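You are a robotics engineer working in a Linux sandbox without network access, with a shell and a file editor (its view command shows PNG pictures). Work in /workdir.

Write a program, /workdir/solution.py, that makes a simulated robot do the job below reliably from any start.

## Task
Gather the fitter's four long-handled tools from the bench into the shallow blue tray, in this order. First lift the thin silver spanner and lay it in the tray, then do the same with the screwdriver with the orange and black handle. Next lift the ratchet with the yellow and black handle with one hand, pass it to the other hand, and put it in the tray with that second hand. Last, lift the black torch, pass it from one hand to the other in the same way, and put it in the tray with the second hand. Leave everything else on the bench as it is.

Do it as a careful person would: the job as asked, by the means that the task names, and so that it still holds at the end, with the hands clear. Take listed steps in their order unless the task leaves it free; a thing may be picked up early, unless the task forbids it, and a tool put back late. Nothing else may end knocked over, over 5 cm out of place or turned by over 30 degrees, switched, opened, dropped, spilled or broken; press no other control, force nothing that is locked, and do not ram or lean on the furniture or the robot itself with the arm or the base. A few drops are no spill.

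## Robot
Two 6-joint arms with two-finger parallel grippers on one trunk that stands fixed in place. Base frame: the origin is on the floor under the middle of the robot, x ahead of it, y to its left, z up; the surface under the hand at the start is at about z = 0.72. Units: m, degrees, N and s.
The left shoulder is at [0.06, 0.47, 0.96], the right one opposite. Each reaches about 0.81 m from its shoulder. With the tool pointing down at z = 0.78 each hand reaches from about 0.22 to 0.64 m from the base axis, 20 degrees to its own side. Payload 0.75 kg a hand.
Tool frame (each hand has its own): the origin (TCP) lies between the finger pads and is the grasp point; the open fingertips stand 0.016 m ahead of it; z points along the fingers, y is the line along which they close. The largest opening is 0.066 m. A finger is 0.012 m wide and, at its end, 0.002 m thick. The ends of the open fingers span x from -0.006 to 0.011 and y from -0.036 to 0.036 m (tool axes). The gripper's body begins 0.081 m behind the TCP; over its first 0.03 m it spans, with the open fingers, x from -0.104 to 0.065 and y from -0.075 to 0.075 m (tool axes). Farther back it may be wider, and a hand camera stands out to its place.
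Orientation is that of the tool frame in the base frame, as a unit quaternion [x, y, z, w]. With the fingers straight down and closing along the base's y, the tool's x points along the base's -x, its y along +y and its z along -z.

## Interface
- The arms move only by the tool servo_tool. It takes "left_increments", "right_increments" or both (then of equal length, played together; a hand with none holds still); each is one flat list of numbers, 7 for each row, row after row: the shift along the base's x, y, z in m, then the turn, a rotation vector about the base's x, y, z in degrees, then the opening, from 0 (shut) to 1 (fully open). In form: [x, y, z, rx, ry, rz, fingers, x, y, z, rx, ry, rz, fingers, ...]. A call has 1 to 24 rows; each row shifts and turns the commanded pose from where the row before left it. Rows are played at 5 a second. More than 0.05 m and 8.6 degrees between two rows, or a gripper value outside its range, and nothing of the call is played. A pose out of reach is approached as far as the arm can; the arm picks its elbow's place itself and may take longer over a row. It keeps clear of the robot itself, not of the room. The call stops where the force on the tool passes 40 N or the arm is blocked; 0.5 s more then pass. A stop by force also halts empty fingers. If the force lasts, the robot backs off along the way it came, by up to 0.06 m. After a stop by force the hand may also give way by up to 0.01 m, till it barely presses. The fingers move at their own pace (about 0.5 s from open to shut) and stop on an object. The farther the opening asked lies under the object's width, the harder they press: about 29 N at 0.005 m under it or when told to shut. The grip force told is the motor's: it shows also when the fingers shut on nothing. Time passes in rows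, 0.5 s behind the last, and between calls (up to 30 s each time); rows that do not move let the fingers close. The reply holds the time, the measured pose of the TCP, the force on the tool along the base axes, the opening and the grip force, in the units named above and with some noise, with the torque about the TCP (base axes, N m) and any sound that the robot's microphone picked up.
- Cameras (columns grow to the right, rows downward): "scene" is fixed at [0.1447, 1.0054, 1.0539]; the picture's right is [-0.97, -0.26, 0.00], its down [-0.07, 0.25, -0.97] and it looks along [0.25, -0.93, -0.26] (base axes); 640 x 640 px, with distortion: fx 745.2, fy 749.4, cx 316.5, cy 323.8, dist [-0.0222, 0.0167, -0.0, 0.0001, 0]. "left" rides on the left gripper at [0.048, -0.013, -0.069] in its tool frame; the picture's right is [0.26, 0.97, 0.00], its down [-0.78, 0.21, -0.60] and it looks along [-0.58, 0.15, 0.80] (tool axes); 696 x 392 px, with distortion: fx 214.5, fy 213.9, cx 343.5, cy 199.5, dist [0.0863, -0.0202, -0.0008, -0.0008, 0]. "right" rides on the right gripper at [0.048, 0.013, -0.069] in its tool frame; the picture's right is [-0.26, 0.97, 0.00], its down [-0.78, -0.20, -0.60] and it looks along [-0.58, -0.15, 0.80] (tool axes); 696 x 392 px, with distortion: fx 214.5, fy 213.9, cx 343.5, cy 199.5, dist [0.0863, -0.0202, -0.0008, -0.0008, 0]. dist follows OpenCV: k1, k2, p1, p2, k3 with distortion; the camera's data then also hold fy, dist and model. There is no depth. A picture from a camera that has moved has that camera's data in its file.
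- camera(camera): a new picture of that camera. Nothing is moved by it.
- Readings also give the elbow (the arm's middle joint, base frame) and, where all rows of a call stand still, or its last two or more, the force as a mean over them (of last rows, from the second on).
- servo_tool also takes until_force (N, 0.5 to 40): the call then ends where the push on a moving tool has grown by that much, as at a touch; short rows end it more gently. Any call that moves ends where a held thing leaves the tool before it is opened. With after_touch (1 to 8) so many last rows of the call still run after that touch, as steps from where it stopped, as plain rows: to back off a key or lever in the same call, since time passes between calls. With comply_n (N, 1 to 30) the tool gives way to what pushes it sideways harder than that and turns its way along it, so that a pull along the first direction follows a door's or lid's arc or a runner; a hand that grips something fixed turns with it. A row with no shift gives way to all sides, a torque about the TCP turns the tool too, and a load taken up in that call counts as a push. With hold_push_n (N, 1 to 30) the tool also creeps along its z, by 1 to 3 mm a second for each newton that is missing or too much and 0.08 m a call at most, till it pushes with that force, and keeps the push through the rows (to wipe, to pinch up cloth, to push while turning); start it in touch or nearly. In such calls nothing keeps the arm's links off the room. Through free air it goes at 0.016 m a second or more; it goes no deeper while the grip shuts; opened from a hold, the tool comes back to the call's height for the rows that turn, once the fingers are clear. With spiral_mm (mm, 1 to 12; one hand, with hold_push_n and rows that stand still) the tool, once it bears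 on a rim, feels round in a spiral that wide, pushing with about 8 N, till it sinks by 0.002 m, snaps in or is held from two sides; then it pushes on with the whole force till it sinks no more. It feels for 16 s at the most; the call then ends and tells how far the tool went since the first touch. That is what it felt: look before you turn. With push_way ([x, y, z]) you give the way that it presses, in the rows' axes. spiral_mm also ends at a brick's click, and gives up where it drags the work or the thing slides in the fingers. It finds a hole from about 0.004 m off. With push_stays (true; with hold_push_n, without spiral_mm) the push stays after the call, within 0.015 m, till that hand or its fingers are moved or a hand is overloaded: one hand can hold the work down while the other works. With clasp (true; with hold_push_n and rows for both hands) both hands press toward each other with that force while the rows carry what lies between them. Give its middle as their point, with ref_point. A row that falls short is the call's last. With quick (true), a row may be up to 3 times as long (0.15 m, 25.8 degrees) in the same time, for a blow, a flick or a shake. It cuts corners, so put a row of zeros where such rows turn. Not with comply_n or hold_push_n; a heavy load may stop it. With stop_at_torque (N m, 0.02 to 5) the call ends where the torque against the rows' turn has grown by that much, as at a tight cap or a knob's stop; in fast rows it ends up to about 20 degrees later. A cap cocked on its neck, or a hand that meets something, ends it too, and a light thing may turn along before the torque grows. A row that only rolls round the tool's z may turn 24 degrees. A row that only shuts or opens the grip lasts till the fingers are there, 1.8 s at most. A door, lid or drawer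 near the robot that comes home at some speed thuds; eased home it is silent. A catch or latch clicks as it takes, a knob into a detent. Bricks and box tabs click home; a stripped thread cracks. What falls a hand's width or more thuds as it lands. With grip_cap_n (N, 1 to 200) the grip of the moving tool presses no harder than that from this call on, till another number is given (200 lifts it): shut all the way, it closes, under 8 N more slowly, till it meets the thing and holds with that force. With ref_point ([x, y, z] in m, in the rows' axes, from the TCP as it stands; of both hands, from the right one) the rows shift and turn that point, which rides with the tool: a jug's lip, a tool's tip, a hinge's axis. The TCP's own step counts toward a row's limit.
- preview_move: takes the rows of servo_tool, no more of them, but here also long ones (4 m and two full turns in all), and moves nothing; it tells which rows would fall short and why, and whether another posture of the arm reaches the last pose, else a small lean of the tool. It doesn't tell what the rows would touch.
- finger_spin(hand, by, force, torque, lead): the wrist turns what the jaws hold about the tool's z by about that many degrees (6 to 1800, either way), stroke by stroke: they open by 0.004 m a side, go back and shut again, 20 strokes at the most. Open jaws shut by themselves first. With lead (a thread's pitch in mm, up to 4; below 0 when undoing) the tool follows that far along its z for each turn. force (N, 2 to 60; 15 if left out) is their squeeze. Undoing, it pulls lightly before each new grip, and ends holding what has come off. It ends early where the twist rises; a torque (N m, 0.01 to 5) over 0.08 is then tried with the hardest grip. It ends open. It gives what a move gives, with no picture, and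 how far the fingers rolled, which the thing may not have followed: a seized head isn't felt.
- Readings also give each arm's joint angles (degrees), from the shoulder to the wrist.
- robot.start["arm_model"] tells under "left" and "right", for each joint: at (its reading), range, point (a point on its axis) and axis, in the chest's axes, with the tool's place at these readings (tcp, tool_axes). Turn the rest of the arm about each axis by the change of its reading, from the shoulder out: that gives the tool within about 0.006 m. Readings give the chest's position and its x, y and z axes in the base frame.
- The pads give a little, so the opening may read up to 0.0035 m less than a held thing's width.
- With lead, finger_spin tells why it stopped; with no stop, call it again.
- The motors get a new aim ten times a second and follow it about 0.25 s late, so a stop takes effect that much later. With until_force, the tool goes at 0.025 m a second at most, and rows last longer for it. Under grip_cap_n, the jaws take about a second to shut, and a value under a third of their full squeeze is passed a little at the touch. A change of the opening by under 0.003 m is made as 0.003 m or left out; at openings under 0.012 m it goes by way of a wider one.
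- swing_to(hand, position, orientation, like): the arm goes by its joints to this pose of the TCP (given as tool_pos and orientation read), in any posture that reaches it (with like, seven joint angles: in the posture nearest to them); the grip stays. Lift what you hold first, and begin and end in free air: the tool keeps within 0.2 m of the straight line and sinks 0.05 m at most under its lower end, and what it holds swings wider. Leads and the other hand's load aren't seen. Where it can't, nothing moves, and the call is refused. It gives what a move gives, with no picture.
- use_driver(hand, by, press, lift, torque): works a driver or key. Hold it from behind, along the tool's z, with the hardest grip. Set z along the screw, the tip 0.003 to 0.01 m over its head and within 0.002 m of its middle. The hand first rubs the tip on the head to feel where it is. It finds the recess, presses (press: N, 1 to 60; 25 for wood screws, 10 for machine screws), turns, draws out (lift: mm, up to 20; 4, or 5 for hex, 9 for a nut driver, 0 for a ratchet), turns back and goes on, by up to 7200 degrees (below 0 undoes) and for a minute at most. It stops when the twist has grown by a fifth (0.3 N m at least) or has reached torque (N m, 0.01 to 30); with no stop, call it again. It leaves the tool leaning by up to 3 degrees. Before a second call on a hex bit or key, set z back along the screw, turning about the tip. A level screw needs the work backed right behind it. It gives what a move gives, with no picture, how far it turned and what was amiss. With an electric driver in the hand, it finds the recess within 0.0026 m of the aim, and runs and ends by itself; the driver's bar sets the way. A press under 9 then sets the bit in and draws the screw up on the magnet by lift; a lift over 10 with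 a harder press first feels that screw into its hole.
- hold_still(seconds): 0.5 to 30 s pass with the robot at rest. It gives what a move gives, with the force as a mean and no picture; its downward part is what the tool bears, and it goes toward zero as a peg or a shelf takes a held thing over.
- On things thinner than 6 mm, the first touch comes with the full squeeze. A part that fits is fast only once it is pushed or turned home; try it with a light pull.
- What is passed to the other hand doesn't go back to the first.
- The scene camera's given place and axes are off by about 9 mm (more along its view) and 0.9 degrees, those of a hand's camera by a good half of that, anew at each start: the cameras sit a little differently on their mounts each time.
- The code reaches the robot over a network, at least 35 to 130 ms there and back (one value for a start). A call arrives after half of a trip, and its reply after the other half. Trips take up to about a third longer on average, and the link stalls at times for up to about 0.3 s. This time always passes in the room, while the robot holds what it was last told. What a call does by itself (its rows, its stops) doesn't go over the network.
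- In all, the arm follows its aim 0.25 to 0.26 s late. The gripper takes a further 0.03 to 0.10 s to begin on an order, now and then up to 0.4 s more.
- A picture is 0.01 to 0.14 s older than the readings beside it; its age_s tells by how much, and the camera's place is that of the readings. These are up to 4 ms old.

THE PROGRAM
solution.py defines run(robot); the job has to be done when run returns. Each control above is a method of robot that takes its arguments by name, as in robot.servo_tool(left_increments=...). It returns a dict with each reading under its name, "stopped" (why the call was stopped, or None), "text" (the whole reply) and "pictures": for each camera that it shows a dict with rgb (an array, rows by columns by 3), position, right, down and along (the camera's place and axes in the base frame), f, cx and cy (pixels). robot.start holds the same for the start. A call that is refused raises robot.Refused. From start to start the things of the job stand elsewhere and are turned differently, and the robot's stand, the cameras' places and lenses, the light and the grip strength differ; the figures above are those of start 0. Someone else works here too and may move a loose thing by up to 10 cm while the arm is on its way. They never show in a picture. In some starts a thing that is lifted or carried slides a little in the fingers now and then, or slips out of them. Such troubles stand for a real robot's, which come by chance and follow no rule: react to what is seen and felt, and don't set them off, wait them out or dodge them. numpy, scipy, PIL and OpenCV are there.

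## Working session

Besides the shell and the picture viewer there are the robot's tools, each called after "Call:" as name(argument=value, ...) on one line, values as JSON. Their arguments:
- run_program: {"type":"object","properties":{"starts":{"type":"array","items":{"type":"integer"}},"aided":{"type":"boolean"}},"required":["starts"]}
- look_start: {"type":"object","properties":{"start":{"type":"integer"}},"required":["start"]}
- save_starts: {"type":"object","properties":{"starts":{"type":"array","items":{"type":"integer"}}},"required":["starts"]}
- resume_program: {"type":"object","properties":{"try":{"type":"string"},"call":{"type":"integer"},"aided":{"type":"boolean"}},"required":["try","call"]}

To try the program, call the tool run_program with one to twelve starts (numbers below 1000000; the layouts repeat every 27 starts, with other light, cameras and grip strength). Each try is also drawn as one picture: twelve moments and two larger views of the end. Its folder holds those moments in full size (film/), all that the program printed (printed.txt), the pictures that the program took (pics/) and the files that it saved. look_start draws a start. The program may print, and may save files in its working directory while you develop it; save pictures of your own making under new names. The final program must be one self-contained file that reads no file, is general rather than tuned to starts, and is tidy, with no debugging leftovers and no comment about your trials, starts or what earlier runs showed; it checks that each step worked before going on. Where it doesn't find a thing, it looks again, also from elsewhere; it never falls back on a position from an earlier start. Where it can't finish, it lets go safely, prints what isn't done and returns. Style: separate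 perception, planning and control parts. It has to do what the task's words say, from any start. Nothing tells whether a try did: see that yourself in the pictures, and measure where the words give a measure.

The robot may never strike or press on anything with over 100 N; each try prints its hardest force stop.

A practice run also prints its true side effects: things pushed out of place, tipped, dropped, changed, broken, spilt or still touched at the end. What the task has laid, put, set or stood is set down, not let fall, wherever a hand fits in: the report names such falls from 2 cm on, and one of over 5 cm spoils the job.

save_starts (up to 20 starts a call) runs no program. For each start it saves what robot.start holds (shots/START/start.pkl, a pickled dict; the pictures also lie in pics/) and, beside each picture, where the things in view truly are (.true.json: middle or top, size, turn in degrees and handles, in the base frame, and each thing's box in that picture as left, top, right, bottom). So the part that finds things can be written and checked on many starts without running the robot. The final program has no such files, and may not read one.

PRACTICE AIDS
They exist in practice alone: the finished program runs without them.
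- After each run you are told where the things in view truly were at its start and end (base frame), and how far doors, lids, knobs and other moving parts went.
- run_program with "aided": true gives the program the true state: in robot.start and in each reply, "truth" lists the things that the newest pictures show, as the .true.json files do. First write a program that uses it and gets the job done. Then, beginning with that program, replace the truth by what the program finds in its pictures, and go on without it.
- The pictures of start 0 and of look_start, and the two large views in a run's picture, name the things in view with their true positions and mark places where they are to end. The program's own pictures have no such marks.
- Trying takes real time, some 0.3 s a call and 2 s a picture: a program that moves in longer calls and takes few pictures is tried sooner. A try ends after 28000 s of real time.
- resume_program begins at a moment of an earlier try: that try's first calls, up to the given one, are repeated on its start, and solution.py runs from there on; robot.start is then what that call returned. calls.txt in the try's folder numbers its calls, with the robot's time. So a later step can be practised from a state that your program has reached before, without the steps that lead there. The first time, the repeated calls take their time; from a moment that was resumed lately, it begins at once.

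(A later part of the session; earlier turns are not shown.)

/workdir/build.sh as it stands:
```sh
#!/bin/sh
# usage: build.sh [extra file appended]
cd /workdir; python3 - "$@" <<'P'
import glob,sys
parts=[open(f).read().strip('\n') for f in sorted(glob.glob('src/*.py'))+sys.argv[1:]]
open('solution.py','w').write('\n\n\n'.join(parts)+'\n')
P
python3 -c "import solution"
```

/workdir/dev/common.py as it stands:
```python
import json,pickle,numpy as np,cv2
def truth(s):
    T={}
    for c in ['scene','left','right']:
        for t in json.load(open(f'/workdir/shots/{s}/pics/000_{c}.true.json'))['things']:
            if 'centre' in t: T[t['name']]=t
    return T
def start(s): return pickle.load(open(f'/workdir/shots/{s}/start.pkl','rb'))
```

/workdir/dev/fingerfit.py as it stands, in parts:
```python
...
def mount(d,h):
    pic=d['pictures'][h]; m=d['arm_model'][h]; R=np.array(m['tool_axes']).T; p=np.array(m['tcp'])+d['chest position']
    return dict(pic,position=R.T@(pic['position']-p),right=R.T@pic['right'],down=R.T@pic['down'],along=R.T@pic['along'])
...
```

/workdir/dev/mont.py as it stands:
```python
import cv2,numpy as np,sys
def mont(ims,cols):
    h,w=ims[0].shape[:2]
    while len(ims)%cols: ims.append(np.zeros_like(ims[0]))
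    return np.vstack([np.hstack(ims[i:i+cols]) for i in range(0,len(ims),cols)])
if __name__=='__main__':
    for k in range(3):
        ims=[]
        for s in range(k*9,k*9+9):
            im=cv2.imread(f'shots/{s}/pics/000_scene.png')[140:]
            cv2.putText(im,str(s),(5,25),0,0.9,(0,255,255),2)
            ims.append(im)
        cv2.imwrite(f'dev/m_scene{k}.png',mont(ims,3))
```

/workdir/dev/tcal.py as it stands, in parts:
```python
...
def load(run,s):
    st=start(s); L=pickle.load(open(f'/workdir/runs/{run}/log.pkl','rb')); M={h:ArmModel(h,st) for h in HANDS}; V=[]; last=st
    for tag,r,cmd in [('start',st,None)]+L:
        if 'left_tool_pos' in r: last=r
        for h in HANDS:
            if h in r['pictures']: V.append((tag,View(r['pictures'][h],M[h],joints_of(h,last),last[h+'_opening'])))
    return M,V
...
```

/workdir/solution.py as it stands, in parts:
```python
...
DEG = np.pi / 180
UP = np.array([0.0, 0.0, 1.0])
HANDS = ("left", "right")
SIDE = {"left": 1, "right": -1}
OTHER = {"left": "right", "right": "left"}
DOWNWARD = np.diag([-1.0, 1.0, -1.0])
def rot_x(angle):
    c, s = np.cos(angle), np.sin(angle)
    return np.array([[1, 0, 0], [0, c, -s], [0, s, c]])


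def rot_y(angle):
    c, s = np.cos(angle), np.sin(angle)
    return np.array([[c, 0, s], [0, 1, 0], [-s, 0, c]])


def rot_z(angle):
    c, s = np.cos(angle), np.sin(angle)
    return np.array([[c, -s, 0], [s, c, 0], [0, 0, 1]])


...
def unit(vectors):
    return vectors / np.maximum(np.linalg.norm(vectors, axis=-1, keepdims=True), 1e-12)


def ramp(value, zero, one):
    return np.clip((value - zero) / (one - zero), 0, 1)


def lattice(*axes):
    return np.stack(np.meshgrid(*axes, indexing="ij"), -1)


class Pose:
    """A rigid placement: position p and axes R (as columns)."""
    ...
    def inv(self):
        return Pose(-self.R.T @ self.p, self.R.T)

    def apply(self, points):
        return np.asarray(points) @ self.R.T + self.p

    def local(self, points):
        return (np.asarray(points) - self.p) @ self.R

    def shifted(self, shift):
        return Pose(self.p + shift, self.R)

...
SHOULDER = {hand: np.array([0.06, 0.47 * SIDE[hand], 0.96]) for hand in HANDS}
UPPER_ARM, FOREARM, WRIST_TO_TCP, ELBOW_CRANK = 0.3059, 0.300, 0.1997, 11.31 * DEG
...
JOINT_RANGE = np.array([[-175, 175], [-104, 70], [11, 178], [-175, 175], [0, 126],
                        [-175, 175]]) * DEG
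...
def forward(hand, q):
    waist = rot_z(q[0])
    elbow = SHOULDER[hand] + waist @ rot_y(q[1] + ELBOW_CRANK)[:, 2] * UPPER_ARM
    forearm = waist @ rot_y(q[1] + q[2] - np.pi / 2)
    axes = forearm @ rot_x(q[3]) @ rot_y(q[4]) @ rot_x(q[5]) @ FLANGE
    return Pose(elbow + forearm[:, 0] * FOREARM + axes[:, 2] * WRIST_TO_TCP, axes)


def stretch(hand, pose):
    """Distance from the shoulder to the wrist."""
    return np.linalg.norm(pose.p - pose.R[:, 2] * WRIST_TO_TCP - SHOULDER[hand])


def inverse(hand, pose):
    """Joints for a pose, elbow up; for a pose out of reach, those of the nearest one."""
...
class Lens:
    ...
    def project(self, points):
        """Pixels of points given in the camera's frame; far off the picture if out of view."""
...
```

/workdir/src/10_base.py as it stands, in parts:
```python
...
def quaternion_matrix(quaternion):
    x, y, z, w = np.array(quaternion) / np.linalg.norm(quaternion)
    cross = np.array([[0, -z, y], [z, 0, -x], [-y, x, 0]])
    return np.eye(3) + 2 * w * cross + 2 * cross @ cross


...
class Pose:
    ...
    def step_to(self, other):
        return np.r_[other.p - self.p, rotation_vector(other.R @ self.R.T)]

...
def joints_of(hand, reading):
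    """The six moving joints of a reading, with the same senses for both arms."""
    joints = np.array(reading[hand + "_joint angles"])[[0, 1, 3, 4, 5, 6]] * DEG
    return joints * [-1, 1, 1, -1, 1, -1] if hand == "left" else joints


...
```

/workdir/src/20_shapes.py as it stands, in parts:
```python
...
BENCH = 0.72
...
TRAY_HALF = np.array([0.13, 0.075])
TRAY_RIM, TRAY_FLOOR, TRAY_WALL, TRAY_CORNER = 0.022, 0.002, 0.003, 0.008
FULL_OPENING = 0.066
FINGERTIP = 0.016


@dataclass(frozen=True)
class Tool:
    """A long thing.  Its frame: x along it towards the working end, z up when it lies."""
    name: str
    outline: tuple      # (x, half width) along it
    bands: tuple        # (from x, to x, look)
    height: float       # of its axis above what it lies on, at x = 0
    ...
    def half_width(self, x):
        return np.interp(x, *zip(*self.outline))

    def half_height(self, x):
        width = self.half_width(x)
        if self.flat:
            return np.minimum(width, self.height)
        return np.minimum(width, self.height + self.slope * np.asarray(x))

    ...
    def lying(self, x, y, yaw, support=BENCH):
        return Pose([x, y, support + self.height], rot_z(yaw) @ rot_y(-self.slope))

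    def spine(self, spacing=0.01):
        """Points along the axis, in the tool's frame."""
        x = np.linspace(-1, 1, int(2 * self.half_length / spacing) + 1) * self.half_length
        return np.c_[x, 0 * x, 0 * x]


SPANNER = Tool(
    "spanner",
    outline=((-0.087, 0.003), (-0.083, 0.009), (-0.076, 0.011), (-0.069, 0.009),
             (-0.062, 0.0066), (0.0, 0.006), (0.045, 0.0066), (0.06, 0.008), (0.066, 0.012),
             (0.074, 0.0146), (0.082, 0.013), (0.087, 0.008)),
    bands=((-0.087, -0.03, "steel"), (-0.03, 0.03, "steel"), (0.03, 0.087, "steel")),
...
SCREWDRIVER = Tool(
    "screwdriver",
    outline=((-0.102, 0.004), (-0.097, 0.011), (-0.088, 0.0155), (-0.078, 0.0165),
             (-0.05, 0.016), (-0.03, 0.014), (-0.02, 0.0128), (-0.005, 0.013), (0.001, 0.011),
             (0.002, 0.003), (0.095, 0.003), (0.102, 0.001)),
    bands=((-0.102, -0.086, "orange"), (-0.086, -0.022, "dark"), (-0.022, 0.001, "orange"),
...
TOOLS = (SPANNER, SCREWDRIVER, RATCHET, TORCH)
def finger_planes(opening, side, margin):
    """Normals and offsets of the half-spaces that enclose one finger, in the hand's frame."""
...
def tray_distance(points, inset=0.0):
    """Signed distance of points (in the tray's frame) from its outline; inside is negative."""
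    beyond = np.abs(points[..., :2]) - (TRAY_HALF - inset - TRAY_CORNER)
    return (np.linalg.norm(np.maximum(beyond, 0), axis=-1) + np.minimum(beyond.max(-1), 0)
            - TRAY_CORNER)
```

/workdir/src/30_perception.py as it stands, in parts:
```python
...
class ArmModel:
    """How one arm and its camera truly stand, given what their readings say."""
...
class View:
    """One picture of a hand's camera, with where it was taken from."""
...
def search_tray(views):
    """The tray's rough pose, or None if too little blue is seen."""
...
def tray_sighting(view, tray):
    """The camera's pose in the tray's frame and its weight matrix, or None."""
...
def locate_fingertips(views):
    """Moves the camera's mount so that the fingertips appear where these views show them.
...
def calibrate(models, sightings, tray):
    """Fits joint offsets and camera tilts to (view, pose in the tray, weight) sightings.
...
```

```bash
cd /workdir
cat > src/50_planning.py <<'E'
# ======================================================================================
# Planning
# ======================================================================================

CARRY_HEIGHT = BENCH + 0.125
EASY_STRETCH = 0.575
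HOPELESS = 40.0


def free_pose(x, y, z, hand, yaw=0.0, roll=0.0):
    """A hand pose given as for the left hand; the right hand's is its mirror image."""
    side = SIDE[hand]
    return Pose([x, side * y, z], rot_x(-side * roll) @ rot_z(side * yaw) @ DOWNWARD)


def parking(hand):
    return free_pose(0.27, 0.40, 1.0, hand, yaw=-15 * DEG)


def hand_clearance(points, opening):
    """About how far points (in the hand's frame) are from the fingers and from the rest."""
    mirrored = np.c_[points[:, 0], np.abs(points[:, 1]), points[:, 2]]
    normals, offsets = finger_planes(opening, 1, margin=0.0)
    beyond = np.maximum(HAND_BOXES[:, 0] - points[:, None], points[:, None] - HAND_BOXES[:, 1])
    boxes = np.linalg.norm(np.maximum(beyond, 0), axis=-1) + np.minimum(beyond.max(-1), 0)
    return np.minimum((mirrored @ normals.T - offsets).max(1), boxes.min(1))


def lowest_fingertip(pose, opening):
    corners = lattice([-0.003, 0.008], np.array([-1, 1]) * (opening / 2 + 0.002), [FINGERTIP])
    return pose.apply(corners)[..., 2].min()


def posture_cost(hand, pose):
    """Grows as the arm nears its full stretch or the ends of its joints."""
    joints = inverse(hand, pose)
    slack = np.minimum(joints - JOINT_RANGE[:, 0], JOINT_RANGE[:, 1] - joints)
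    reach = stretch(hand, pose)
    return ((np.maximum(14 * DEG - slack, 0) / (3 * DEG))**2).sum() + 0.05 * joints[3]**2 + (
        max(reach - EASY_STRETCH, 0) / 0.015)**2 + (max(reach - 0.596, 0) / 0.0015)**2


@dataclass
class Load:
    """A tool in a hand."""
    tool: Tool
    in_hand: Pose


class Surroundings:
    """What a hand and its load keep clear of, as balls: rows of x, y, z and radius."""

    def __init__(self, *groups):
        self.balls = np.concatenate([TRUNK, *groups])

    def cost(self, hand, pose, opening, load=None):
        """How bad it is for the hand to be at this pose."""
        near = self.balls[np.linalg.norm(self.balls[:, :3] - pose.p, axis=1) < 0.36]
        overlaps = [BENCH + 0.02 - pose.apply(HAND_CORNERS)[:, 2].min()]
        if len(near):
            points = pose.local(near[:, :3])
            overlaps.append((near[:, 3] - hand_clearance(points, opening)).max())
            if load:
                along = load.in_hand.local(points)
                along[:, 0] = np.maximum(np.abs(along[:, 0]) - load.tool.half_length, 0)
                overlaps.append((near[:, 3] + 0.02 - np.linalg.norm(along, axis=1)).max())
        return posture_cost(hand, pose) + ((np.maximum(overlaps, 0) / 0.005)**2).sum()


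# ---- Ways through free air ----------------------------------------------------------------

def way(hand, corners, turns):
    """Poses along straight legs, the hand turning as its joints would take it.

    turns gives, for each corner, how much of the whole turn is done by then.
    """
    first, last = inverse(hand, corners[0]), inverse(hand, corners[-1])
    poses = []
    for start, end, before, after in zip(corners, corners[1:], turns, turns[1:]):
        sweep_angle = np.linalg.norm(last - first) * (after - before)
        count = int(max(np.linalg.norm(end.p - start.p) / 0.04, sweep_angle / (10 * DEG))) + 1
        for t in np.arange(1, count + 1) / count:
            joints = first + (last - first) * (before + t * (after - before))
            pose = Pose(start.p + t * (end.p - start.p), forward(hand, joints).R)
            outward = unit(pose.p - pose.R[:, 2] * WRIST_TO_TCP - SHOULDER[hand])
            poses.append(pose.shifted(-outward * max(stretch(hand, pose) - 0.592, 0)))
    return poses[:-1] + [corners[-1]]


def plan_route(hand, start, goal, surroundings, opening, load=None):
    """The straight way if it is clear, else the best way round or over."""
    def cost(poses):
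        return max(surroundings.cost(hand, pose, opening, load) for pose in poses)

    best = way(hand, [start, goal], [0, 1])
    best_cost, enough = cost(best), cost([start, goal]) + 1
    middle = (start.p + goal.p) / 2
    detours = [[middle + [dx, dy, dz]] for dz in (0, 0.06) for dx, dy in
               ((-0.05, 0), (0.05, 0), (-0.1, 0), (-0.05, 0.1), (-0.05, -0.1))]
    detours += [[np.r_[start.p[:2], z], np.r_[goal.p[:2], z]] for z in (0.93, 1.02)]
    for points in detours:
        for turns in ([0.5], [0], [1]) if len(points) == 1 else ([0, 1],):
            if best_cost <= enough:
                return best
            poses = way(hand, [start, *map(Pose, points), goal], [0, *turns, 1])
            if cost(poses) < best_cost - 0.5:
                best, best_cost = poses, cost(poses)
    return best


# ---- Views ----------------------------------------------------------------------------------

def plan_tray_views(model, lens, tray, surroundings):
    """Poses in unlike postures from which a shut hand sees the tray well."""
    hand = model.hand
    outline = tray.apply(lattice([-1, -0.5, 0, 0.5, 1], [-1, 0, 1], [0]).reshape(-1, 3)
                         * [*TRAY_HALF, 0])
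    normals, offsets = finger_planes(0.0, 1, margin=0.003)
    poses = []
    for yaw, roll in ((-50, 0), (50, 15), (170, 30), (0, 65), (-20, 35)):
        options = []
        for x, y, z in itertools.product(np.arange(0.26, 0.47, 0.05), np.arange(-0.1, 0.31, 0.05),
                                         (0.89, 0.95, 1.01)):
            pose = free_pose(x, y, z, hand, yaw * DEG, roll * DEG)
            camera = pose @ model.mount
            pixels = lens.project(camera.local(outline))
            seen = ((pixels > 8) & (pixels < np.array(lens.size) - 8)).all(1)
            sight = model.mount.p + unit(pose.local(outline) - model.mount.p) * np.arange(
                0.03, 0.11, 0.01)[:, None, None]
            sight[..., 1] = np.abs(sight[..., 1])
            seen &= ((sight @ normals.T - offsets).max(-1) > 0).all(0)
            options.append((8 * (1 - seen.mean()) + 10 * np.linalg.norm(camera.p - tray.p), pose))
        options.sort(key=lambda option: option[0])
        poses += itertools.islice(
            (pose for _, pose in options if surroundings.cost(hand, pose, 0.0) < 0.6), 1)
    return poses


# ---- Grips and stances ----------------------------------------------------------------------

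GRIP_DEPTH = 0.014
PITCHES = np.array([0, -12, 12, -24, 24]) * DEG
ROLLS = np.array([0, -8, 8, -16, 16, -24, 24, -32, 32, -38, 38, -44, 44]) * DEG


@dataclass
class Stance:
    """A hand's pose at a tool, and what speaks against it."""
    cost: float
    pose: Pose


def grip_at(x, flipped, pitch):
    """The tool's pose in a hand that holds it at x."""
    axes = rot_y(pitch) @ rot_z(np.pi * flipped) @ DOWNWARD
    return Pose([x, 0, 0] - axes[:, 2] * (FINGERTIP - GRIP_DEPTH), axes).inv()


def grips_at(x):
    return [(grip_at(x, flipped, pitch), (pitch / (18 * DEG))**2)
            for pitch in PITCHES for flipped in (False, True)]


def grip_place(in_hand):
    """Where along the tool the fingers hold it."""
    return in_hand.inv().p[0]


def holding(pose, in_hand, roll):
    return pose @ Pose(R=rot_x(roll)) @ in_hand.inv()


def best_stance(hand, tool, pose, in_hand, opening, surroundings, picking):
    """The best lean about a lying tool's axis, with the fingertips above what it lies on."""
    x = grip_place(in_hand)
    floor = pose.apply([x, 0, 0])[2] - tool.height - tool.slope * x + (0 if tool.flat else 0.002)
    best = Stance(np.inf, None)
    for roll in ROLLS[:1] if picking and tool.flat else ROLLS:
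        cost = (roll / (20 * DEG))**2
        if cost > best.cost:
            break
        stance = holding(pose, in_hand, roll)
        sunk = max(floor - lowest_fingertip(stance, opening), 0)
        if picking:
            stance = stance.shifted(stance.R[:, 2] * sunk / -abs(stance.R[2, 2]))
            cost += 0 if tool.flat else (sunk / 0.005)**2 + HOPELESS * (sunk > 0.011)
        else:
            stance = stance.shifted(UP * sunk)
            cost += 0 if tool.flat else (sunk / 0.01)**2
        cost += surroundings.cost(hand, stance, opening)
        if cost < best.cost:
            best = Stance(cost, stance)
    return best


def backed_off(pose, distance):
    return pose.shifted(-pose.R[:, 2] * distance)


def raised(hand, pose, height):
    """The pose taken up to this height, and drawn in if the arm can't reach it there."""
    lifted = Pose([*pose.p[:2], max(height, pose.p[2])], pose.R)
    wrist = lifted.p - lifted.R[:, 2] * WRIST_TO_TCP - SHOULDER[hand]
    room = np.sqrt(0.594**2 - wrist[2]**2)
    return lifted.shifted(-unit(wrist * [1, 1, 0]) * max(np.hypot(*wrist[:2]) - room, 0))


# ---- The pass -------------------------------------------------------------------------------

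PASS_HEIGHT = BENCH + 0.15
PASS_ROLL = 85 * DEG
PASS_APPROACH = 0.075


def facing(hand, pose, in_hand):
    """The hand's pose at a tool in the air, coming from its own side."""
    return holding(pose, in_hand, -SIDE[hand] * np.sign(pose.R[0, 0]) * PASS_ROLL)


def plan_pass(giver, load, taking_grip, tray, surroundings, now):
    """Where the tool is to be while it is passed."""
    taker = OTHER[giver]
    joints = inverse(giver, now)

    def cost(pose):
        giving, taking = facing(giver, pose, load.in_hand), facing(taker, pose, taking_grip)
        over_tray = ramp(tray_distance(tray.local(pose.apply(load.tool.spine()))), 0.03, 0).mean()
        below = pose.p - UP * (PASS_HEIGHT - BENCH)
        return (surroundings.cost(giver, giving, 0.03, load)
                + surroundings.cost(taker, taking, FULL_OPENING)
                + surroundings.cost(taker, backed_off(taking, PASS_APPROACH), FULL_OPENING)
                + 0.1 * np.sum((inverse(giver, giving) - joints)**2) + 0.7 * over_tray
                + sum(ramp(np.linalg.norm(below[:2] - SHOULDER[hand][:2]), 0.55, 0.65)
                      for hand in HANDS))

    return min((Pose([x, y, PASS_HEIGHT], rot_z(yaw)) for x in (0.31, 0.35, 0.39)
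                for y in (-0.06, 0.0, 0.06, 0.12) for yaw in (0, np.pi)), key=cost)


# ---- Room in the tray -----------------------------------------------------------------------

STATIONS = np.arange(-0.125, 0.126, 0.005)
RELEASE_PLAY = 0.008


def footprint(tool, poses):
    """For poses in the tray's frame: the tool's two sides at each station along the tray."""
    spine = tool.spine(0.004)
    points = np.array([pose.apply(spine) for pose in poses])
    radius = tool.half_width(spine[:, 0]) - (0.002 if tool.flat else 0)
    here = np.abs(points[..., 0, None] - STATIONS) < 0.0051
    low = np.where(here, (points[..., 1] - radius)[..., None], np.inf).min(1)
    high = np.where(here, (points[..., 1] + radius)[..., None], -np.inf).max(1)
    return np.stack([low, high], 1).astype(np.float32)


def crowding(first, second):
    """The cost of each pair of footprints for lying too close."""
    with np.errstate(invalid="ignore"):
        gap = np.maximum((first[:, None, 0] - second[None, :, 1]).min(-1),
                         (second[None, :, 0] - first[:, None, 1]).min(-1))
    return (np.clip(0.007 - gap, 0, 0.03) / 0.004)**2


class Berths:
    """The places that one tool could take in the tray, each with its own cost."""

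    def __init__(self, tool, tray, hand, x, laid):
        self.tool = tool
        play = TRAY_HALF[0] - TRAY_WALL - tool.half_length - 0.009
        self.poses = [tool.lying(u, v, yaw, TRAY_FLOOR) for u in (-play, 0, play)
                      for v in np.arange(-0.051, 0.052, 0.003) for yaw in (0, np.pi)]
        self.body = footprint(tool, self.poses)
        grips = np.array([pose.apply([x, 0, 0]) for pose in self.poses])
        to_shoulder = tray.local(SHOULDER[hand])[:2] - grips[:, :2]
        too_far = np.maximum(np.linalg.norm(to_shoulder, axis=1) - EASY_STRETCH, 0)
        lean = too_far * unit(to_shoulder)[:, 1]
        wedge = (tool.half_width(x) + 0.009
                 + 0.15 * np.maximum(np.stack([-lean, lean], 1), 0)) * [-1, 1]
        at_grip = np.abs(grips[:, :1] - STATIONS) < 0.016
        fingers = np.where(at_grip[:, None], (grips[:, 1:2] + wedge)[..., None],
                           np.array([[np.inf], [-np.inf]]))
        self.reach = np.stack([np.minimum(self.body[:, 0], fingers[:, 0]),
                               np.maximum(self.body[:, 1], fingers[:, 1])], 1).astype(np.float32)
        inner = TRAY_HALF[1] - TRAY_WALL
        walls = np.array([[-1, -inner], [inner, 1]], np.float32)[..., None] + 0 * self.body[:1]
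        walls = np.nan_to_num(walls) + np.array([[-1, -inner], [inner, 1]])[..., None] * np.isnan(walls)
        self.cost = crowding(self.reach, walls).sum(1) + (too_far / 0.07)**4
        for other, pose in laid.items():
            self.cost += self.beside(other, footprint(other, [tray.inv() @ pose]))[:, 0]

    def beside(self, other, bodies):
        """The cost of each place against each of these footprints of a tool laid earlier."""
        return crowding(self.body if other.flat else self.reach, bodies)


def plan_places(berths, tray, count=8):
    """The best places for the first of these tools that leave room for the later ones."""
    chosen = np.arange(len(berths[0].poses))[:, None]
    totals = berths[0].cost
    for later in berths[1:]:
        table = totals[:, None] + later.cost
        for column, earlier in zip(chosen.T, berths):
            table = table + later.beside(earlier.tool, earlier.body).T[column]
        kept = np.argsort(table, axis=None)[:6000]
        rows, columns = np.unravel_index(kept, table.shape)
        chosen, totals = np.c_[chosen[rows], columns], table[rows, columns]
    best = np.full(len(berths[0].poses), np.inf)
    np.minimum.at(best, chosen[:, 0], totals)
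    return [(best[i], tray @ berths[0].poses[i]) for i in np.argsort(best)[:count]
            if np.isfinite(best[i])]
E
python3 - <<'E'
import re
p='/workdir/src/50_planning.py'; s=open(p).read()
a=s.index('        walls = np.array([[-1, -inner]'); b=s.index('        self.cost = crowding(self.reach, walls)')
s=s[:a]+'        walls = np.array([[-1, -inner], [inner, 1]])[..., None]\n'+s[b:]
open(p,'w').write(s)
p='/workdir/src/20_shapes.py'; s=open(p).read()
s=s.replace('''FINGERTIP = 0.016
''','''FINGERTIP = 0.016
HAND_BOXES = np.array([[[-0.028, -0.075, -0.125], [0.028, 0.075, -0.081]],
                       [[-0.104, -0.03, -0.135], [0.0, 0.03, -0.081]],
                       [[0.0, -0.03, -0.11], [0.065, 0.03, -0.062]],
                       [[-0.04, -0.04, -0.24], [0.04, 0.04, -0.11]]])
HAND_CORNERS = np.concatenate([lattice(*box.T).reshape(-1, 3) for box in HAND_BOXES])
TRUNK = np.r_[lattice([0.09], np.arange(-0.6, 0.61, 0.06), [0.76], [0.1]).reshape(-1, 4),
              lattice([0.06], [-0.47, 0.47], [0.86, 0.94, 1.02], [0.095]).reshape(-1, 4)]
''')
s=s.replace('''        return np.c_[x, 0 * x, 0 * x]
''','''        return np.c_[x, 0 * x, 0 * x]

    def balls(self, pose):
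        """Its bulk at a pose, as rows of x, y, z and radius."""
        spine = self.spine()
        return np.c_[pose.apply(spine), self.half_height(spine[:, 0])]
''')
s+='''

def tray_balls(tray):
    """The tray's rim, as rows of x, y, z and radius."""
    x, y = TRAY_HALF - TRAY_WALL / 2
    rim = np.r_[lattice(np.linspace(-x, x, 27), [-y, y], [TRAY_RIM - 0.003]).reshape(-1, 3),
                lattice([-x, x], np.linspace(-y, y, 16), [TRAY_RIM - 0.003]).reshape(-1, 3)]
    return np.c_[tray.apply(rim), np.full(len(rim), 0.003)]
'''
open(p,'w').write(s)
E
./build.sh; cd dev; cat > tpack.py <<'E'
import sys,time; sys.path.insert(0,'/workdir')
from solution import *
from common import truth
from mont import mont
ims=[]
for s in (0,9,20,24,25,4):
    t=truth(s)['work tray']; tray=Pose([*t['centre'][:2],BENCH],rot_z(t['yaw']*DEG)); laid={}; t0=time.time()
    im=np.full((320,540,3),255,np.uint8); px=lambda p:(int(270+p[0]*2000),int(160-p[1]*2000))
    cv2.rectangle(im,px((-.127,-.072)),px((.127,.072)),(255,0,0),2)
    hands={T:'right' for T in TOOLS}
    if np.linalg.norm(tray.p[:2]-SHOULDER['left'][:2])<.62: hands[SCREWDRIVER]='left'
    X={T:(T.pass_grips[1] if T.pass_grips and hands[T]=='right' else T.balance) for T in TOOLS}
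    for k,T in enumerate(TOOLS):
        c=plan_places([Berths(U,tray,hands[U],X[U],laid) for U in TOOLS[k:]],tray); laid[T]=c[0][1]
        L=tray.inv()@laid[T]; print(s,T.name,round(c[0][0],2),L.p[:2].round(3),round(L.yaw/DEG),end=' | ')
        for p in T.spine(.002): cv2.circle(im,px(L.apply(p)),int(T.half_width(p[0])*2000),[(150,150,150),(0,120,255),(0,220,220),(0,0,0)][k],-1)
        cv2.circle(im,px(L.apply([X[T],0,0])),6,(0,0,255),-1)
    print(round(time.time()-t0,1)); ims.append(im)
cv2.imwrite('a.png',mont(ims,2))
E
python3 tpack.py
```

```text
0 spanner 4.56 [ 0.031 -0.024] 0 | 0 screwdriver 1.92 [-0.016  0.003] 180 | 0 ratchet 1.85 [-0.019 -0.048] 180 | 0 torch 0.9 [0.034 0.045] 0 | 0.4
9 spanner 8.97 [0.031 0.015] 0 | 9 screwdriver 2.15 [-0.016 -0.012] 0 | 9 ratchet 1.61 [ 0.018 -0.048] 0 | 9 torch 0.52 [-0.035  0.042] 180 | 0.3
20 spanner 11.62 [0.031 0.015] 0 | 20 screwdriver 2.65 [ 0.016 -0.045] 180 | 20 ratchet 1.65 [-0.019 -0.009] 180 | 20 torch 0.58 [-0.035  0.042] 180 | 0.3
24 spanner 67.51 [-0.031  0.036] 180 | 24 screwdriver 52.73 [ 0.016 -0.048] 180 | 24 ratchet 49.67 [-0.018 -0.015] 0 | 24 torch 24.02 [0.035 0.018] 0 | 0.2
25 spanner 9.12 [-0.031  0.015] 180 | 25 screwdriver 2.6 [-0.016 -0.045] 0 | 25 ratchet 1.6 [ 0.018 -0.009] 0 | 25 torch 0.57 [0.034 0.042] 0 | 0.3
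4 spanner 4.56 [ 0.031 -0.024] 0 | 4 screwdriver 1.92 [-0.016  0.003] 180 | 4 ratchet 1.85 [-0.019 -0.048] 180 | 4 torch 0.9 [0.034 0.045] 0 | 0.3
```

View /workdir/dev/a.png

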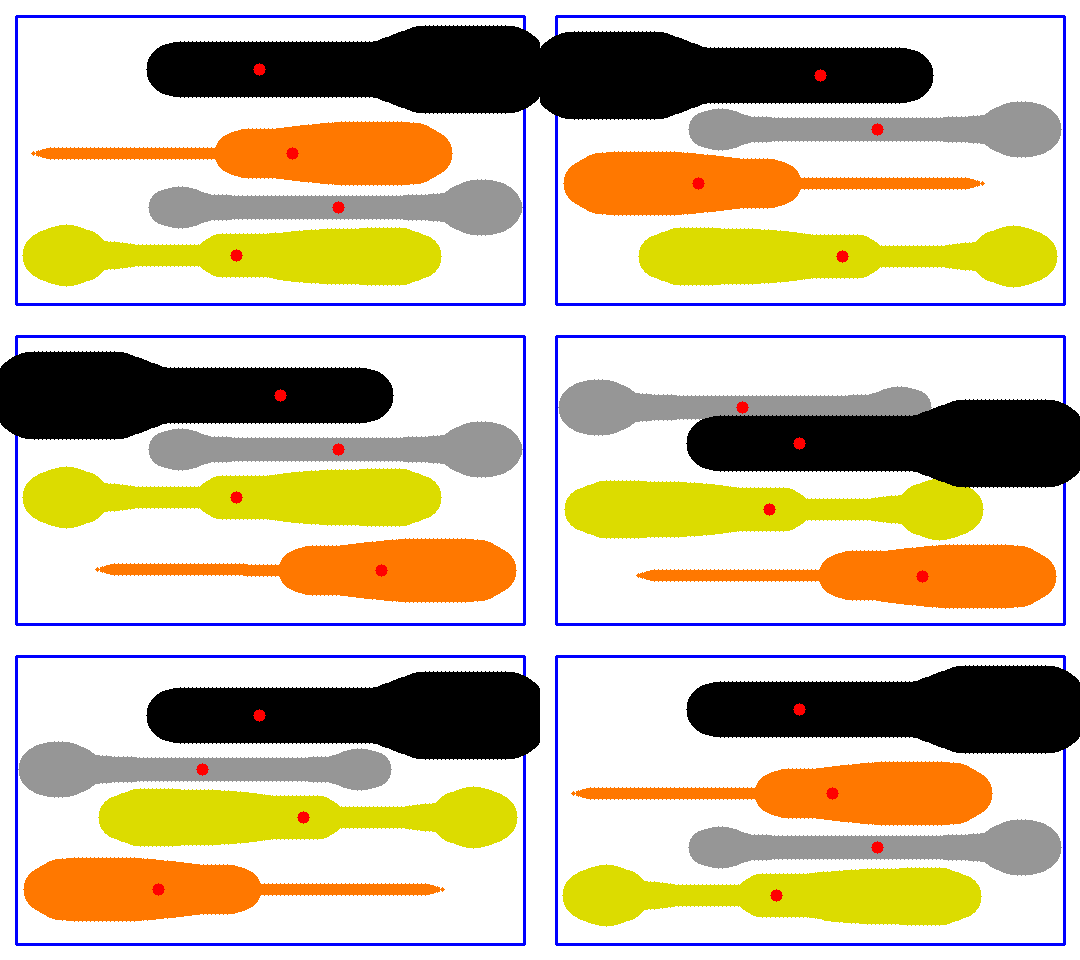

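```bash
cd /workdir; cat > src/60_control.py <<'E'
# ======================================================================================
# Control
# ======================================================================================

ROWS_PER_CALL = 24
ROW_TURN = 8.2 * DEG


class Setback(Exception):
    """A step didn't work out."""


class Arms:
    """The two arms, driven to true poses, with their grippers and cameras."""

    def __init__(self, robot):
        self.robot, self.reading = robot, robot.start
        self.models = {hand: ArmModel(hand, robot.start) for hand in HANDS}
        self.asked = {hand: self.opening(hand) for hand in HANDS}

    def opening(self, hand):
        return self.reading[hand + "_opening"]

    def told(self, hand):
        return Pose(self.reading[hand + "_tool_pos"],
                    quaternion_matrix(self.reading[hand + "_orientation"]))

    def pose(self, hand):
        return self.models[hand].true_pose(joints_of(hand, self.reading), self.told(hand))

    def view_of(self, hand, reply):
        return View(reply["pictures"][hand], self.models[hand], joints_of(hand, self.reading),
                    self.opening(hand))

    def look(self, hand):
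        return self.view_of(hand, self.robot.camera(camera=hand))

    def play(self, steps):
        """Plays {hand: steps}; a step is a shift and a rotation vector."""
        count = max(map(len, steps.values()))
        rows = {}
        for hand, own in steps.items():
            rows[hand] = np.zeros((count, 7))
            rows[hand][:len(own), :6] = np.array(own) / [1, 1, 1, DEG, DEG, DEG]
            rows[hand][:, 6] = np.clip(self.asked[hand] / FULL_OPENING, 0, 1)
        for first in range(0, count, ROWS_PER_CALL):
            try:
                self.reading = self.robot.servo_tool(**{
                    hand + "_increments": own[first:first + ROWS_PER_CALL].ravel().tolist()
                    for hand, own in rows.items()})
            except self.robot.Refused as refusal:
                raise Setback(f"a move was refused: {refusal}") from refusal
            if self.reading["stopped"]:
                raise Setback(f"a move was stopped: {self.reading['stopped']}")

    def steps(self, hand, path, stride):
        steps, before = [], self.told(hand)
        for pose in map(self.models[hand].told_pose, path):
            distance, angle = before.gap(pose)
            count = int(max(distance / stride, angle / ROW_TURN)) + 1
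            steps += [before.step_to(pose) / count] * count
            before = pose
        return steps

    def follow(self, paths, stride=0.045):
        """Moves along {hand: poses} and comes to rest."""
        self.play({hand: self.steps(hand, path, stride) + [np.zeros(6)]
                   for hand, path in paths.items()})

    def settle(self, hand, target, tolerance=0.002, tries=3):
        """Takes out what the joints' friction has left over; returns the remaining distance."""
        for _ in range(tries):
            distance, angle = self.pose(hand).gap(target)
            if distance < tolerance and angle < tolerance / 0.12:
                break
            self.play({hand: self.steps(hand, [target], 0.008)})
        return self.pose(hand).gap(target)[0]

    def close_in(self, hand, target, tolerance=0.002):
        """Goes straight to a pose, slowly over the last stretch."""
        away = self.pose(hand).p - target.p
        short = target.shifted(unit(away) * min(np.linalg.norm(away), 0.012))
        self.play({hand: self.steps(hand, [short], 0.02)})
        return self.settle(hand, target, tolerance)

    def set_opening(self, hand, opening):
        """Moves the fingers and returns where they came to rest."""
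        self.asked[hand] = opening
        self.play({hand: [np.zeros(6)] * 3})
        return self.opening(hand)
E
cat > src/70_job.py <<'E'
# ======================================================================================
# The job
# ======================================================================================

class Job:
    def __init__(self, robot):
        self.arms = Arms(robot)
        self.start_views = [self.arms.view_of(hand, robot.start) for hand in HANDS]
        self.tray = None
        self.posts = np.zeros((0, 4))
        self.places = {}
        self.laid = {}
        self.loads = {}

    def surroundings(self, without=None):
        groups = [tool.balls(pose) for tool, pose in self.places.items() if tool is not without]
        return Surroundings(self.posts, *groups, *([tray_balls(self.tray)] if self.tray else []))

    def route(self, hand, goal):
        load = self.loads.get(hand)
        return plan_route(hand, self.arms.pose(hand), goal, self.surroundings(load and load.tool),
                          self.arms.asked[hand], load)

    def travel(self, goals):
        self.arms.follow({hand: self.route(hand, goal) for hand, goal in goals.items()})

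    def get_bearings(self):
        views = list(self.start_views)
        for x in (0.42, 0.28):
            self.travel({hand: free_pose(x, 0.3, 1.05, hand, -15 * DEG) for hand in HANDS})
            views += [self.arms.look(hand) for hand in HANDS]
        for hand in HANDS:
            locate_fingertips([view for view in views if view.model.hand == hand])
        self.tray = search_tray(views)
        self.find_posts(views)
        for hand in HANDS:
            self.arms.asked[hand] = 0.0
            for pose in plan_tray_views(self.arms.models[hand], views[HANDS.index(hand)].lens, self.tray, self.surroundings()):
                self.travel({hand: pose})
                views.append(self.arms.look(hand))
            self.arms.asked[hand] = FULL_OPENING
            self.travel({hand: parking(hand)})
        sightings = [(view, *seen) for view in views if (seen := tray_sighting(view, self.tray))]
        self.tray, errors = calibrate(self.arms.models, sightings, self.tray)
        print("cal", len(sightings), errors.round(1))
        for tool in TOOLS:
            self.places[tool] = self.find(tool, views)

    def plan_laying(self, tool, hand, grips):
        """The best (cost, place, grip)."""
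        later = [t for t in TOOLS if t not in self.laid and t is not tool]
        berths = [Berths(tool, self.tray, hand, grip_place(grips[0][0]), self.laid)]
        for other in later:
            h = self.laying_hand(other)
            berths.append(Berths(other, self.tray, h, other.pass_grips[1] if h == "right" and other.pass_grips else other.balance, self.laid))
        around = self.surroundings(tool)
        options = []
        for cost, place in plan_places(berths, self.tray):
            for grip, grip_cost in grips:
                opening = 2 * tool.half_width(grip_place(grip)) + RELEASE_PLAY
                stance = best_stance(hand, tool, place, grip, opening, around, picking=False)
                options.append((cost + grip_cost + stance.cost, place, grip, stance))
        return min(options, key=lambda o: o[0])

    def laying_hand(self, tool):
        if tool is SCREWDRIVER and np.linalg.norm(self.tray.p[:2] - SHOULDER["left"][:2]) < 0.62:
            return "left"
        return "right"

    def pick(self, hand, tool, direct):
        x = tool.balance if direct else tool.pass_grips[0]
        opening = min(2 * tool.half_width(x) + 0.03, FULL_OPENING)
        around = self.surroundings(tool)
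        pose = self.places[tool]
        grips = [(g, c + best_stance(hand, tool, pose, g, opening, around, True).cost) for g, c in grips_at(x)]
        grip = self.plan_laying(tool, hand, grips)[2] if direct else min(grips, key=lambda g: g[1])[0]
        stance = best_stance(hand, tool, pose, grip, opening, around, True)
        self.arms.asked[hand] = FULL_OPENING
        self.travel({hand: raised(hand, stance.pose.shifted(stance.pose.R[:, 0] * 0.03), CARRY_HEIGHT)})
        for _ in range(4):
            pose = self.places[tool] = self.find(tool, [self.look(hand, "hover", tool)])
            stance = best_stance(hand, tool, pose, grip, opening, around, True)
            above = backed_off(stance.pose, 0.055)
            if self.arms.pose(hand).gap(above)[0] < 0.012:
                break
            self.arms.asked[hand] = opening
            self.travel({hand: above})
        left = self.arms.close_in(hand, stance.pose.shifted(-UP * 0.002 * tool.flat))
        self.look(hand, "down", tool)
        width = self.arms.set_opening(hand, 0.0)
        print(tool.name, "cost", round(stance.cost, 1), "left", round(left, 4), "width", width, "expected", round(2 * tool.half_width(x), 4))
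        self.loads[hand] = Load(tool, self.arms.pose(hand).inv() @ pose)
        self.look(hand, "shut", tool)
        self.arms.follow({hand: [raised(hand, self.arms.pose(hand), CARRY_HEIGHT)]}, 0.025)
        self.check_load(hand, "lifted")

    def hand_over(self, giver):
        taker, load = OTHER[giver], self.loads[giver]
        tool = load.tool
        grip = self.plan_laying(tool, taker, grips_at(tool.pass_grips[1]))[2]
        pose = plan_pass(giver, load, grip, self.tray, self.surroundings(tool), self.arms.pose(giver))
        self.arms.asked[taker] = 0.06
        self.travel({giver: facing(giver, pose, load.in_hand), taker: backed_off(facing(taker, pose, grip), PASS_APPROACH)})
        self.arms.settle(giver, facing(giver, pose, load.in_hand), 0.006)
        self.check_load(giver, "offered")
        self.look(taker, "facing", tool)
        pose = self.arms.pose(giver) @ load.in_hand
        pose = Pose(pose.p, rot_z(pose.yaw) @ rot_y(-np.arcsin(pose.R[2, 0])))
        left = self.arms.close_in(taker, facing(taker, pose, grip))
        self.look(taker, "around", tool)
        width = self.arms.set_opening(taker, 0.0)
        print(" pass left", round(left, 4), "width", width, "expected", round(2 * tool.half_width(tool.pass_grips[1]), 4))
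        self.arms.set_opening(giver, 0.06)
        del self.loads[giver]
        self.loads[taker] = Load(tool, grip)
        self.arms.follow({giver: [backed_off(self.arms.pose(giver), PASS_APPROACH)]}, 0.025)
        self.check_load(taker, "taken")
        self.travel({giver: parking(giver)})

    def set_down(self, hand):
        load = self.loads[hand]
        tool = load.tool
        for i in range(2):
            cost, place, _, stance = self.plan_laying(tool, hand, [(load.in_hand, 0)])
            self.travel({hand: raised(hand, stance.pose, CARRY_HEIGHT - 0.04 * i)})
            self.check_load(hand, "overtray")
        cost, place, _, stance = self.plan_laying(tool, hand, [(load.in_hand, 0)])
        self.arms.settle(hand, stance.pose.shifted(UP * 0.04), 0.003, 2)
        left = self.arms.close_in(hand, stance.pose.shifted(-UP * 0.001))
        self.look(hand, "lowered", tool)
        self.arms.set_opening(hand, self.arms.opening(hand) + RELEASE_PLAY)
        del self.loads[hand]
        self.arms.follow({hand: [backed_off(self.arms.pose(hand), 0.05)]}, 0.015)
        self.arms.asked[hand] = FULL_OPENING
        self.arms.follow({hand: [raised(hand, self.arms.pose(hand), CARRY_HEIGHT + 0.03)]})
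        self.laid[tool] = self.places[tool] = self.find(tool, [self.look(hand, "laid", tool)])
        d = place.inv() @ self.laid[tool]
        print(" laid cost", round(cost, 1), round(stance.cost, 1), "left", round(left, 4), "off", (d.p * 1000).round(), round(d.yaw / DEG))

    def run(self):
        self.get_bearings()
        for tool in TOOLS:
            hand = "right" if tool is SPANNER else "left"
            direct = self.laying_hand(tool) == hand
            try:
                self.pick(hand, tool, direct)
                if not direct:
                    self.hand_over(hand)
                    hand = OTHER[hand]
                self.set_down(hand)
            except Setback as reason:
                print("SETBACK", reason, self.arms.reading["time"])
                for h in HANDS:
                    self.look(h, "setback", tool)
                return
            self.travel({hand: parking(hand)})


def run(robot):
    Job(robot).run()
E
cat > dev/aided1.py <<'E'
import pickle
NAMES={'spanner':'spanner','screwdriver':'cross screwdriver','ratchet':'ratchet','torch':'torch'}
LOG=[]; TRUTH={}
def _note(r):
    for t in r.get('truth',[]):
        if 'centre' in t: TRUTH[t['name']]=t
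def _look(self,hand):
    r=self.robot.camera(camera=hand); _note(r); v=self.view_of(hand,r)
    p=dict(r['pictures'][hand]); p['rgb']=cv2.imencode('.png',p['rgb'])[1]
    LOG.append(dict(tag='survey',hand=hand,pic=p,reading={k:x for k,x in self.reading.items() if k not in('pictures','truth')},truth=r['truth'])); return v
Arms.look=_look
def true_pose(tool):
    t=TRUTH[NAMES[tool.name]]; return t
def _find(self,tool,views):
    t=true_pose(tool); p=tool.lying(*t['centre'][:2],(t['yaw']+FLIP[tool.name])*DEG,t['foot_top_z'][0] if not tool.flat else BENCH); return p
FLIP={'spanner':0,'screwdriver':0,'ratchet':0,'torch':0}
def _posts(self,views):
    self.posts=np.array([[*t['centre'][:2],z,.07] for n,t in TRUTH.items() if n.endswith('bottle') for z in (.76,.82,.88,.9)]).reshape(-1,4)
def _jlook(self,hand,tag,tool):
    v=self.arms.look(hand); LOG[-1].update(tag=tag,tool=tool.name,pose=(self.arms.pose(hand).p,self.arms.pose(hand).R),loads={h:(l.in_hand.p,l.in_hand.R) for h,l in self.loads.items()}); return v
def _check(self,hand,tag):
    l=self.loads[hand]; self.look(hand,tag,l.tool); t=true_pose(l.tool); e=self.arms.pose(hand)@l.in_hand; H=self.arms.pose(hand)
    a=np.array(t['centre'])-np.array(t['handles'][0])
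    print('  ',tag,self.arms.opening(hand),'dc',((np.array(t['centre'])-e.p)@H.R*1000).round(),'dh',(H.local(t['handles'][0])*1000).round(),'yaw',round((t['yaw']-e.yaw/DEG+180)%360-180),'tilt',t['tilt'],'pitch',round(np.arcsin(e.R[2,0])/DEG))
Job.find=_find; Job.find_posts=_posts; Job.look=_jlook; Job.check_load=_check
def run(robot):
    _note(robot.start); j=Job(robot)
    try: j.run()
    finally: pickle.dump(dict(log=LOG,start={k:v for k,v in robot.start.items()},models={h:(m.offsets,m.mount.p,m.mount.R) for h,m in j.arms.models.items()},tray=(j.tray.p,j.tray.R)),open('log.pkl','wb'))
E
./build.sh dev/aided1.py; cd dev; python3 - <<'E'
from common import truth
import numpy as np
for n in ('cross screwdriver','ratchet','torch'):
    t=truth(0)[n]; d=np.array(t['handles'][0])-t['centre']; y=np.radians(t['yaw']); print(n,d[:2]@[np.cos(y),np.sin(y)])
E
```

```text
cross screwdriver -0.05594576113051602
ratchet -0.05263006668287149
torch -0.02317152285228154
```

Call:
run_program(starts=[0], aided=true)

```text
start 0: the program ran to its end; ended at 69 s after 40 calls; force stops 1, the hardest at 43 N; side effects: none; picture: runs/007_start0/film.png
truly, at the start (base frame, m): spanner middle [0.32, -0.409, 0.724], turned 111.0 degrees; work tray top [0.369, -0.113, 0.722], turned 51.0 degrees; cross screwdriver middle [0.466, 0.277, 0.735], turned -156.0 degrees; ratchet middle [0.49, 0.113, 0.736], turned -14.0 degrees; work tray middle [0.369, -0.113, 0.731], turned 51.0 degrees; torch middle [0.464, 0.488, 0.742], turned 80.0 degrees; rubber stamp middle [0.622, 0.34, 0.759], turned -80.0 degrees; cleaner spray bottle trigger middle [0.596, -0.283, 0.9], turned to -0.0 degrees (shut 0.0, open 20.0); metal sleeve middle [0.652, 0.22, 0.755],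 turned -90.0 degrees; grooved bush middle [0.65, 0.11, 0.756], turned -90.0 degrees; cleaner spray bottle middle [0.612, -0.31, 0.832], turned -60.0 degrees; red-taped reject bush middle [0.63, -0.01, 0.756], turned -90.0 degrees; right bench drawer middle [0.395, -0.207, 0.594], slid to 0.0 (shut 0.0, open 0.34); left bench drawer middle [0.395, 0.387, 0.594], slid to 0.0 (shut 0.0, open 0.34); marker pen middle [0.705, 0.55, 0.729], turned -96.0 degrees
truly, at the end (base frame, m): spanner middle [0.32, -0.409, 0.724], turned 111.0 degrees; work tray top [0.369, -0.113, 0.722], turned 51.0 degrees; cross screwdriver middle [0.466, 0.277, 0.735], turned -156.0 degrees; ratchet middle [0.49, 0.113, 0.736], turned -14.0 degrees; work tray middle [0.369, -0.113, 0.731], turned 51.0 degrees; torch middle [0.464, 0.488, 0.742], turned 80.0 degrees; right bench drawer middle [0.395, -0.207, 0.594], slid to 0.0 (shut 0.0, open 0.34); way oil bottle middle [0.622, -0.48, 0.811], turned -90.0 degrees; cleaner spray bottle middle [0.612, -0.31, 0.832], turned -60.0 degrees; cleaner spray bottle trigger middle [0.596, -0.283, 0.9], turned to -0.0 degrees (shut 0.0, open 20.0); oil bottle cap middle [0.622, -0.48, 0.897], turned -90.0 degrees; left bench drawer middle [0.395, 0.387, 0.594], slid to 0.0 (shut 0.0, open 0.34); rubber stamp middle [0.622, 0.34, 0.759], turned -80.0 degrees
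truly, parts that move: cleaner spray bottle trigger turns from 0 (shut) to 20 (open) degrees: -0 at the start, -0 to -0 on the way, -0 at the end; right bench drawer slides from 0 (shut) to 340 (open) mm: 0 at the start, 0 to 0 on the way, 0 at the end; left bench drawer slides from 0 (shut) to 340 (open) mm: 0 at the start, 0 to 0 on the way, 0 at the end; gauge plunger slides from 0 (shut) to 14 (open) mm: -0 at the start, -0 to -0 on the way, -0 at the end; press ram slides from 0 (shut) to 19 (open) mm: 0 at the start, 0 to 0 on the way, 0 at the end; press lever turns from 0 (shut) to 58 (open) degrees: -0 at the start, -0 to -0 on the way, -0 at the end; parts scale tare button slides from 0 (shut) to 2 (open) mm: -0 at the start, -0 to -0 on the way, -0 at the end
cal 13 [0.6 0.3 0.4 0.4 0.5 3.  0.5 0.5 0.4 0.4 0.9 1.7 0.7]
SETBACK a move was stopped: stopped in row 1 (right hand): the force on the tool passed its limit at 43 N (the readings are from after the stop); the commanded pose is now the measured one 68.8
```

```bash
cd /workdir; tail -22 runs/007_start0/calls.txt | cut -c1-330; cd dev; cat > logs.py <<'E'
import sys,pickle; sys.path.insert(0,'/workdir')
import numpy as np,cv2,glob
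from mont import mont
np.set_printoptions(linewidth=200,suppress=True,precision=3)
def rawlog(run):
    D=pickle.load(open(glob.glob(f'/workdir/runs/{run}*/log.pkl')[0] if '_' not in run else f'/workdir/runs/{run}/log.pkl','rb'))
    for e in D['log']:
        if 'pic' in e: e['pic']['rgb']=cv2.imdecode(e['pic']['rgb'],1)
    return D
def sheet(run,sel,cols=3,out='/workdir/dev/a.png',scale=.75):
    L=[e for e in rawlog(run)['log'] if 'pic' in e]; ims=[]
    for i,e in enumerate(L):
        if sel(i,e):
            im=cv2.resize(e['pic']['rgb'][...,::-1],None,fx=scale,fy=scale,interpolation=cv2.INTER_AREA); cv2.putText(im,f"{i} {e['tag']} {e['hand']} {e.get('tool','')}",(5,im.shape[0]-8),0,.6,(0,255,255),2); ims.append(im)
    cv2.imwrite(out,mont(ims,cols))
if __name__=='__main__': sheet(sys.argv[1],eval('lambda i,e:'+sys.argv[2]),*(int(a) for a in sys.argv[3:4]))
E
python3 logs.py 007_start0 True
```

```text
19 34.2 s servo_tool
20 34.3 s camera
21 38.2 s servo_tool
22 38.3 s camera
23 43.0 s servo_tool
24 43.1 s camera
25 48.5 s servo_tool
26 52.0 s servo_tool
27 52.0 s camera
28 54.6 s servo_tool
29 54.6 s camera
30 57.1 s servo_tool
31 63.8 s servo_tool
32 63.9 s camera
33 65.0 s servo_tool
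34 65.1 s camera
35 66.2 s servo_tool
36 67.2 s servo_tool
37 67.9 s servo_tool
38 68.8 s servo_tool
39 68.9 s camera
40 69.0 s camera
```

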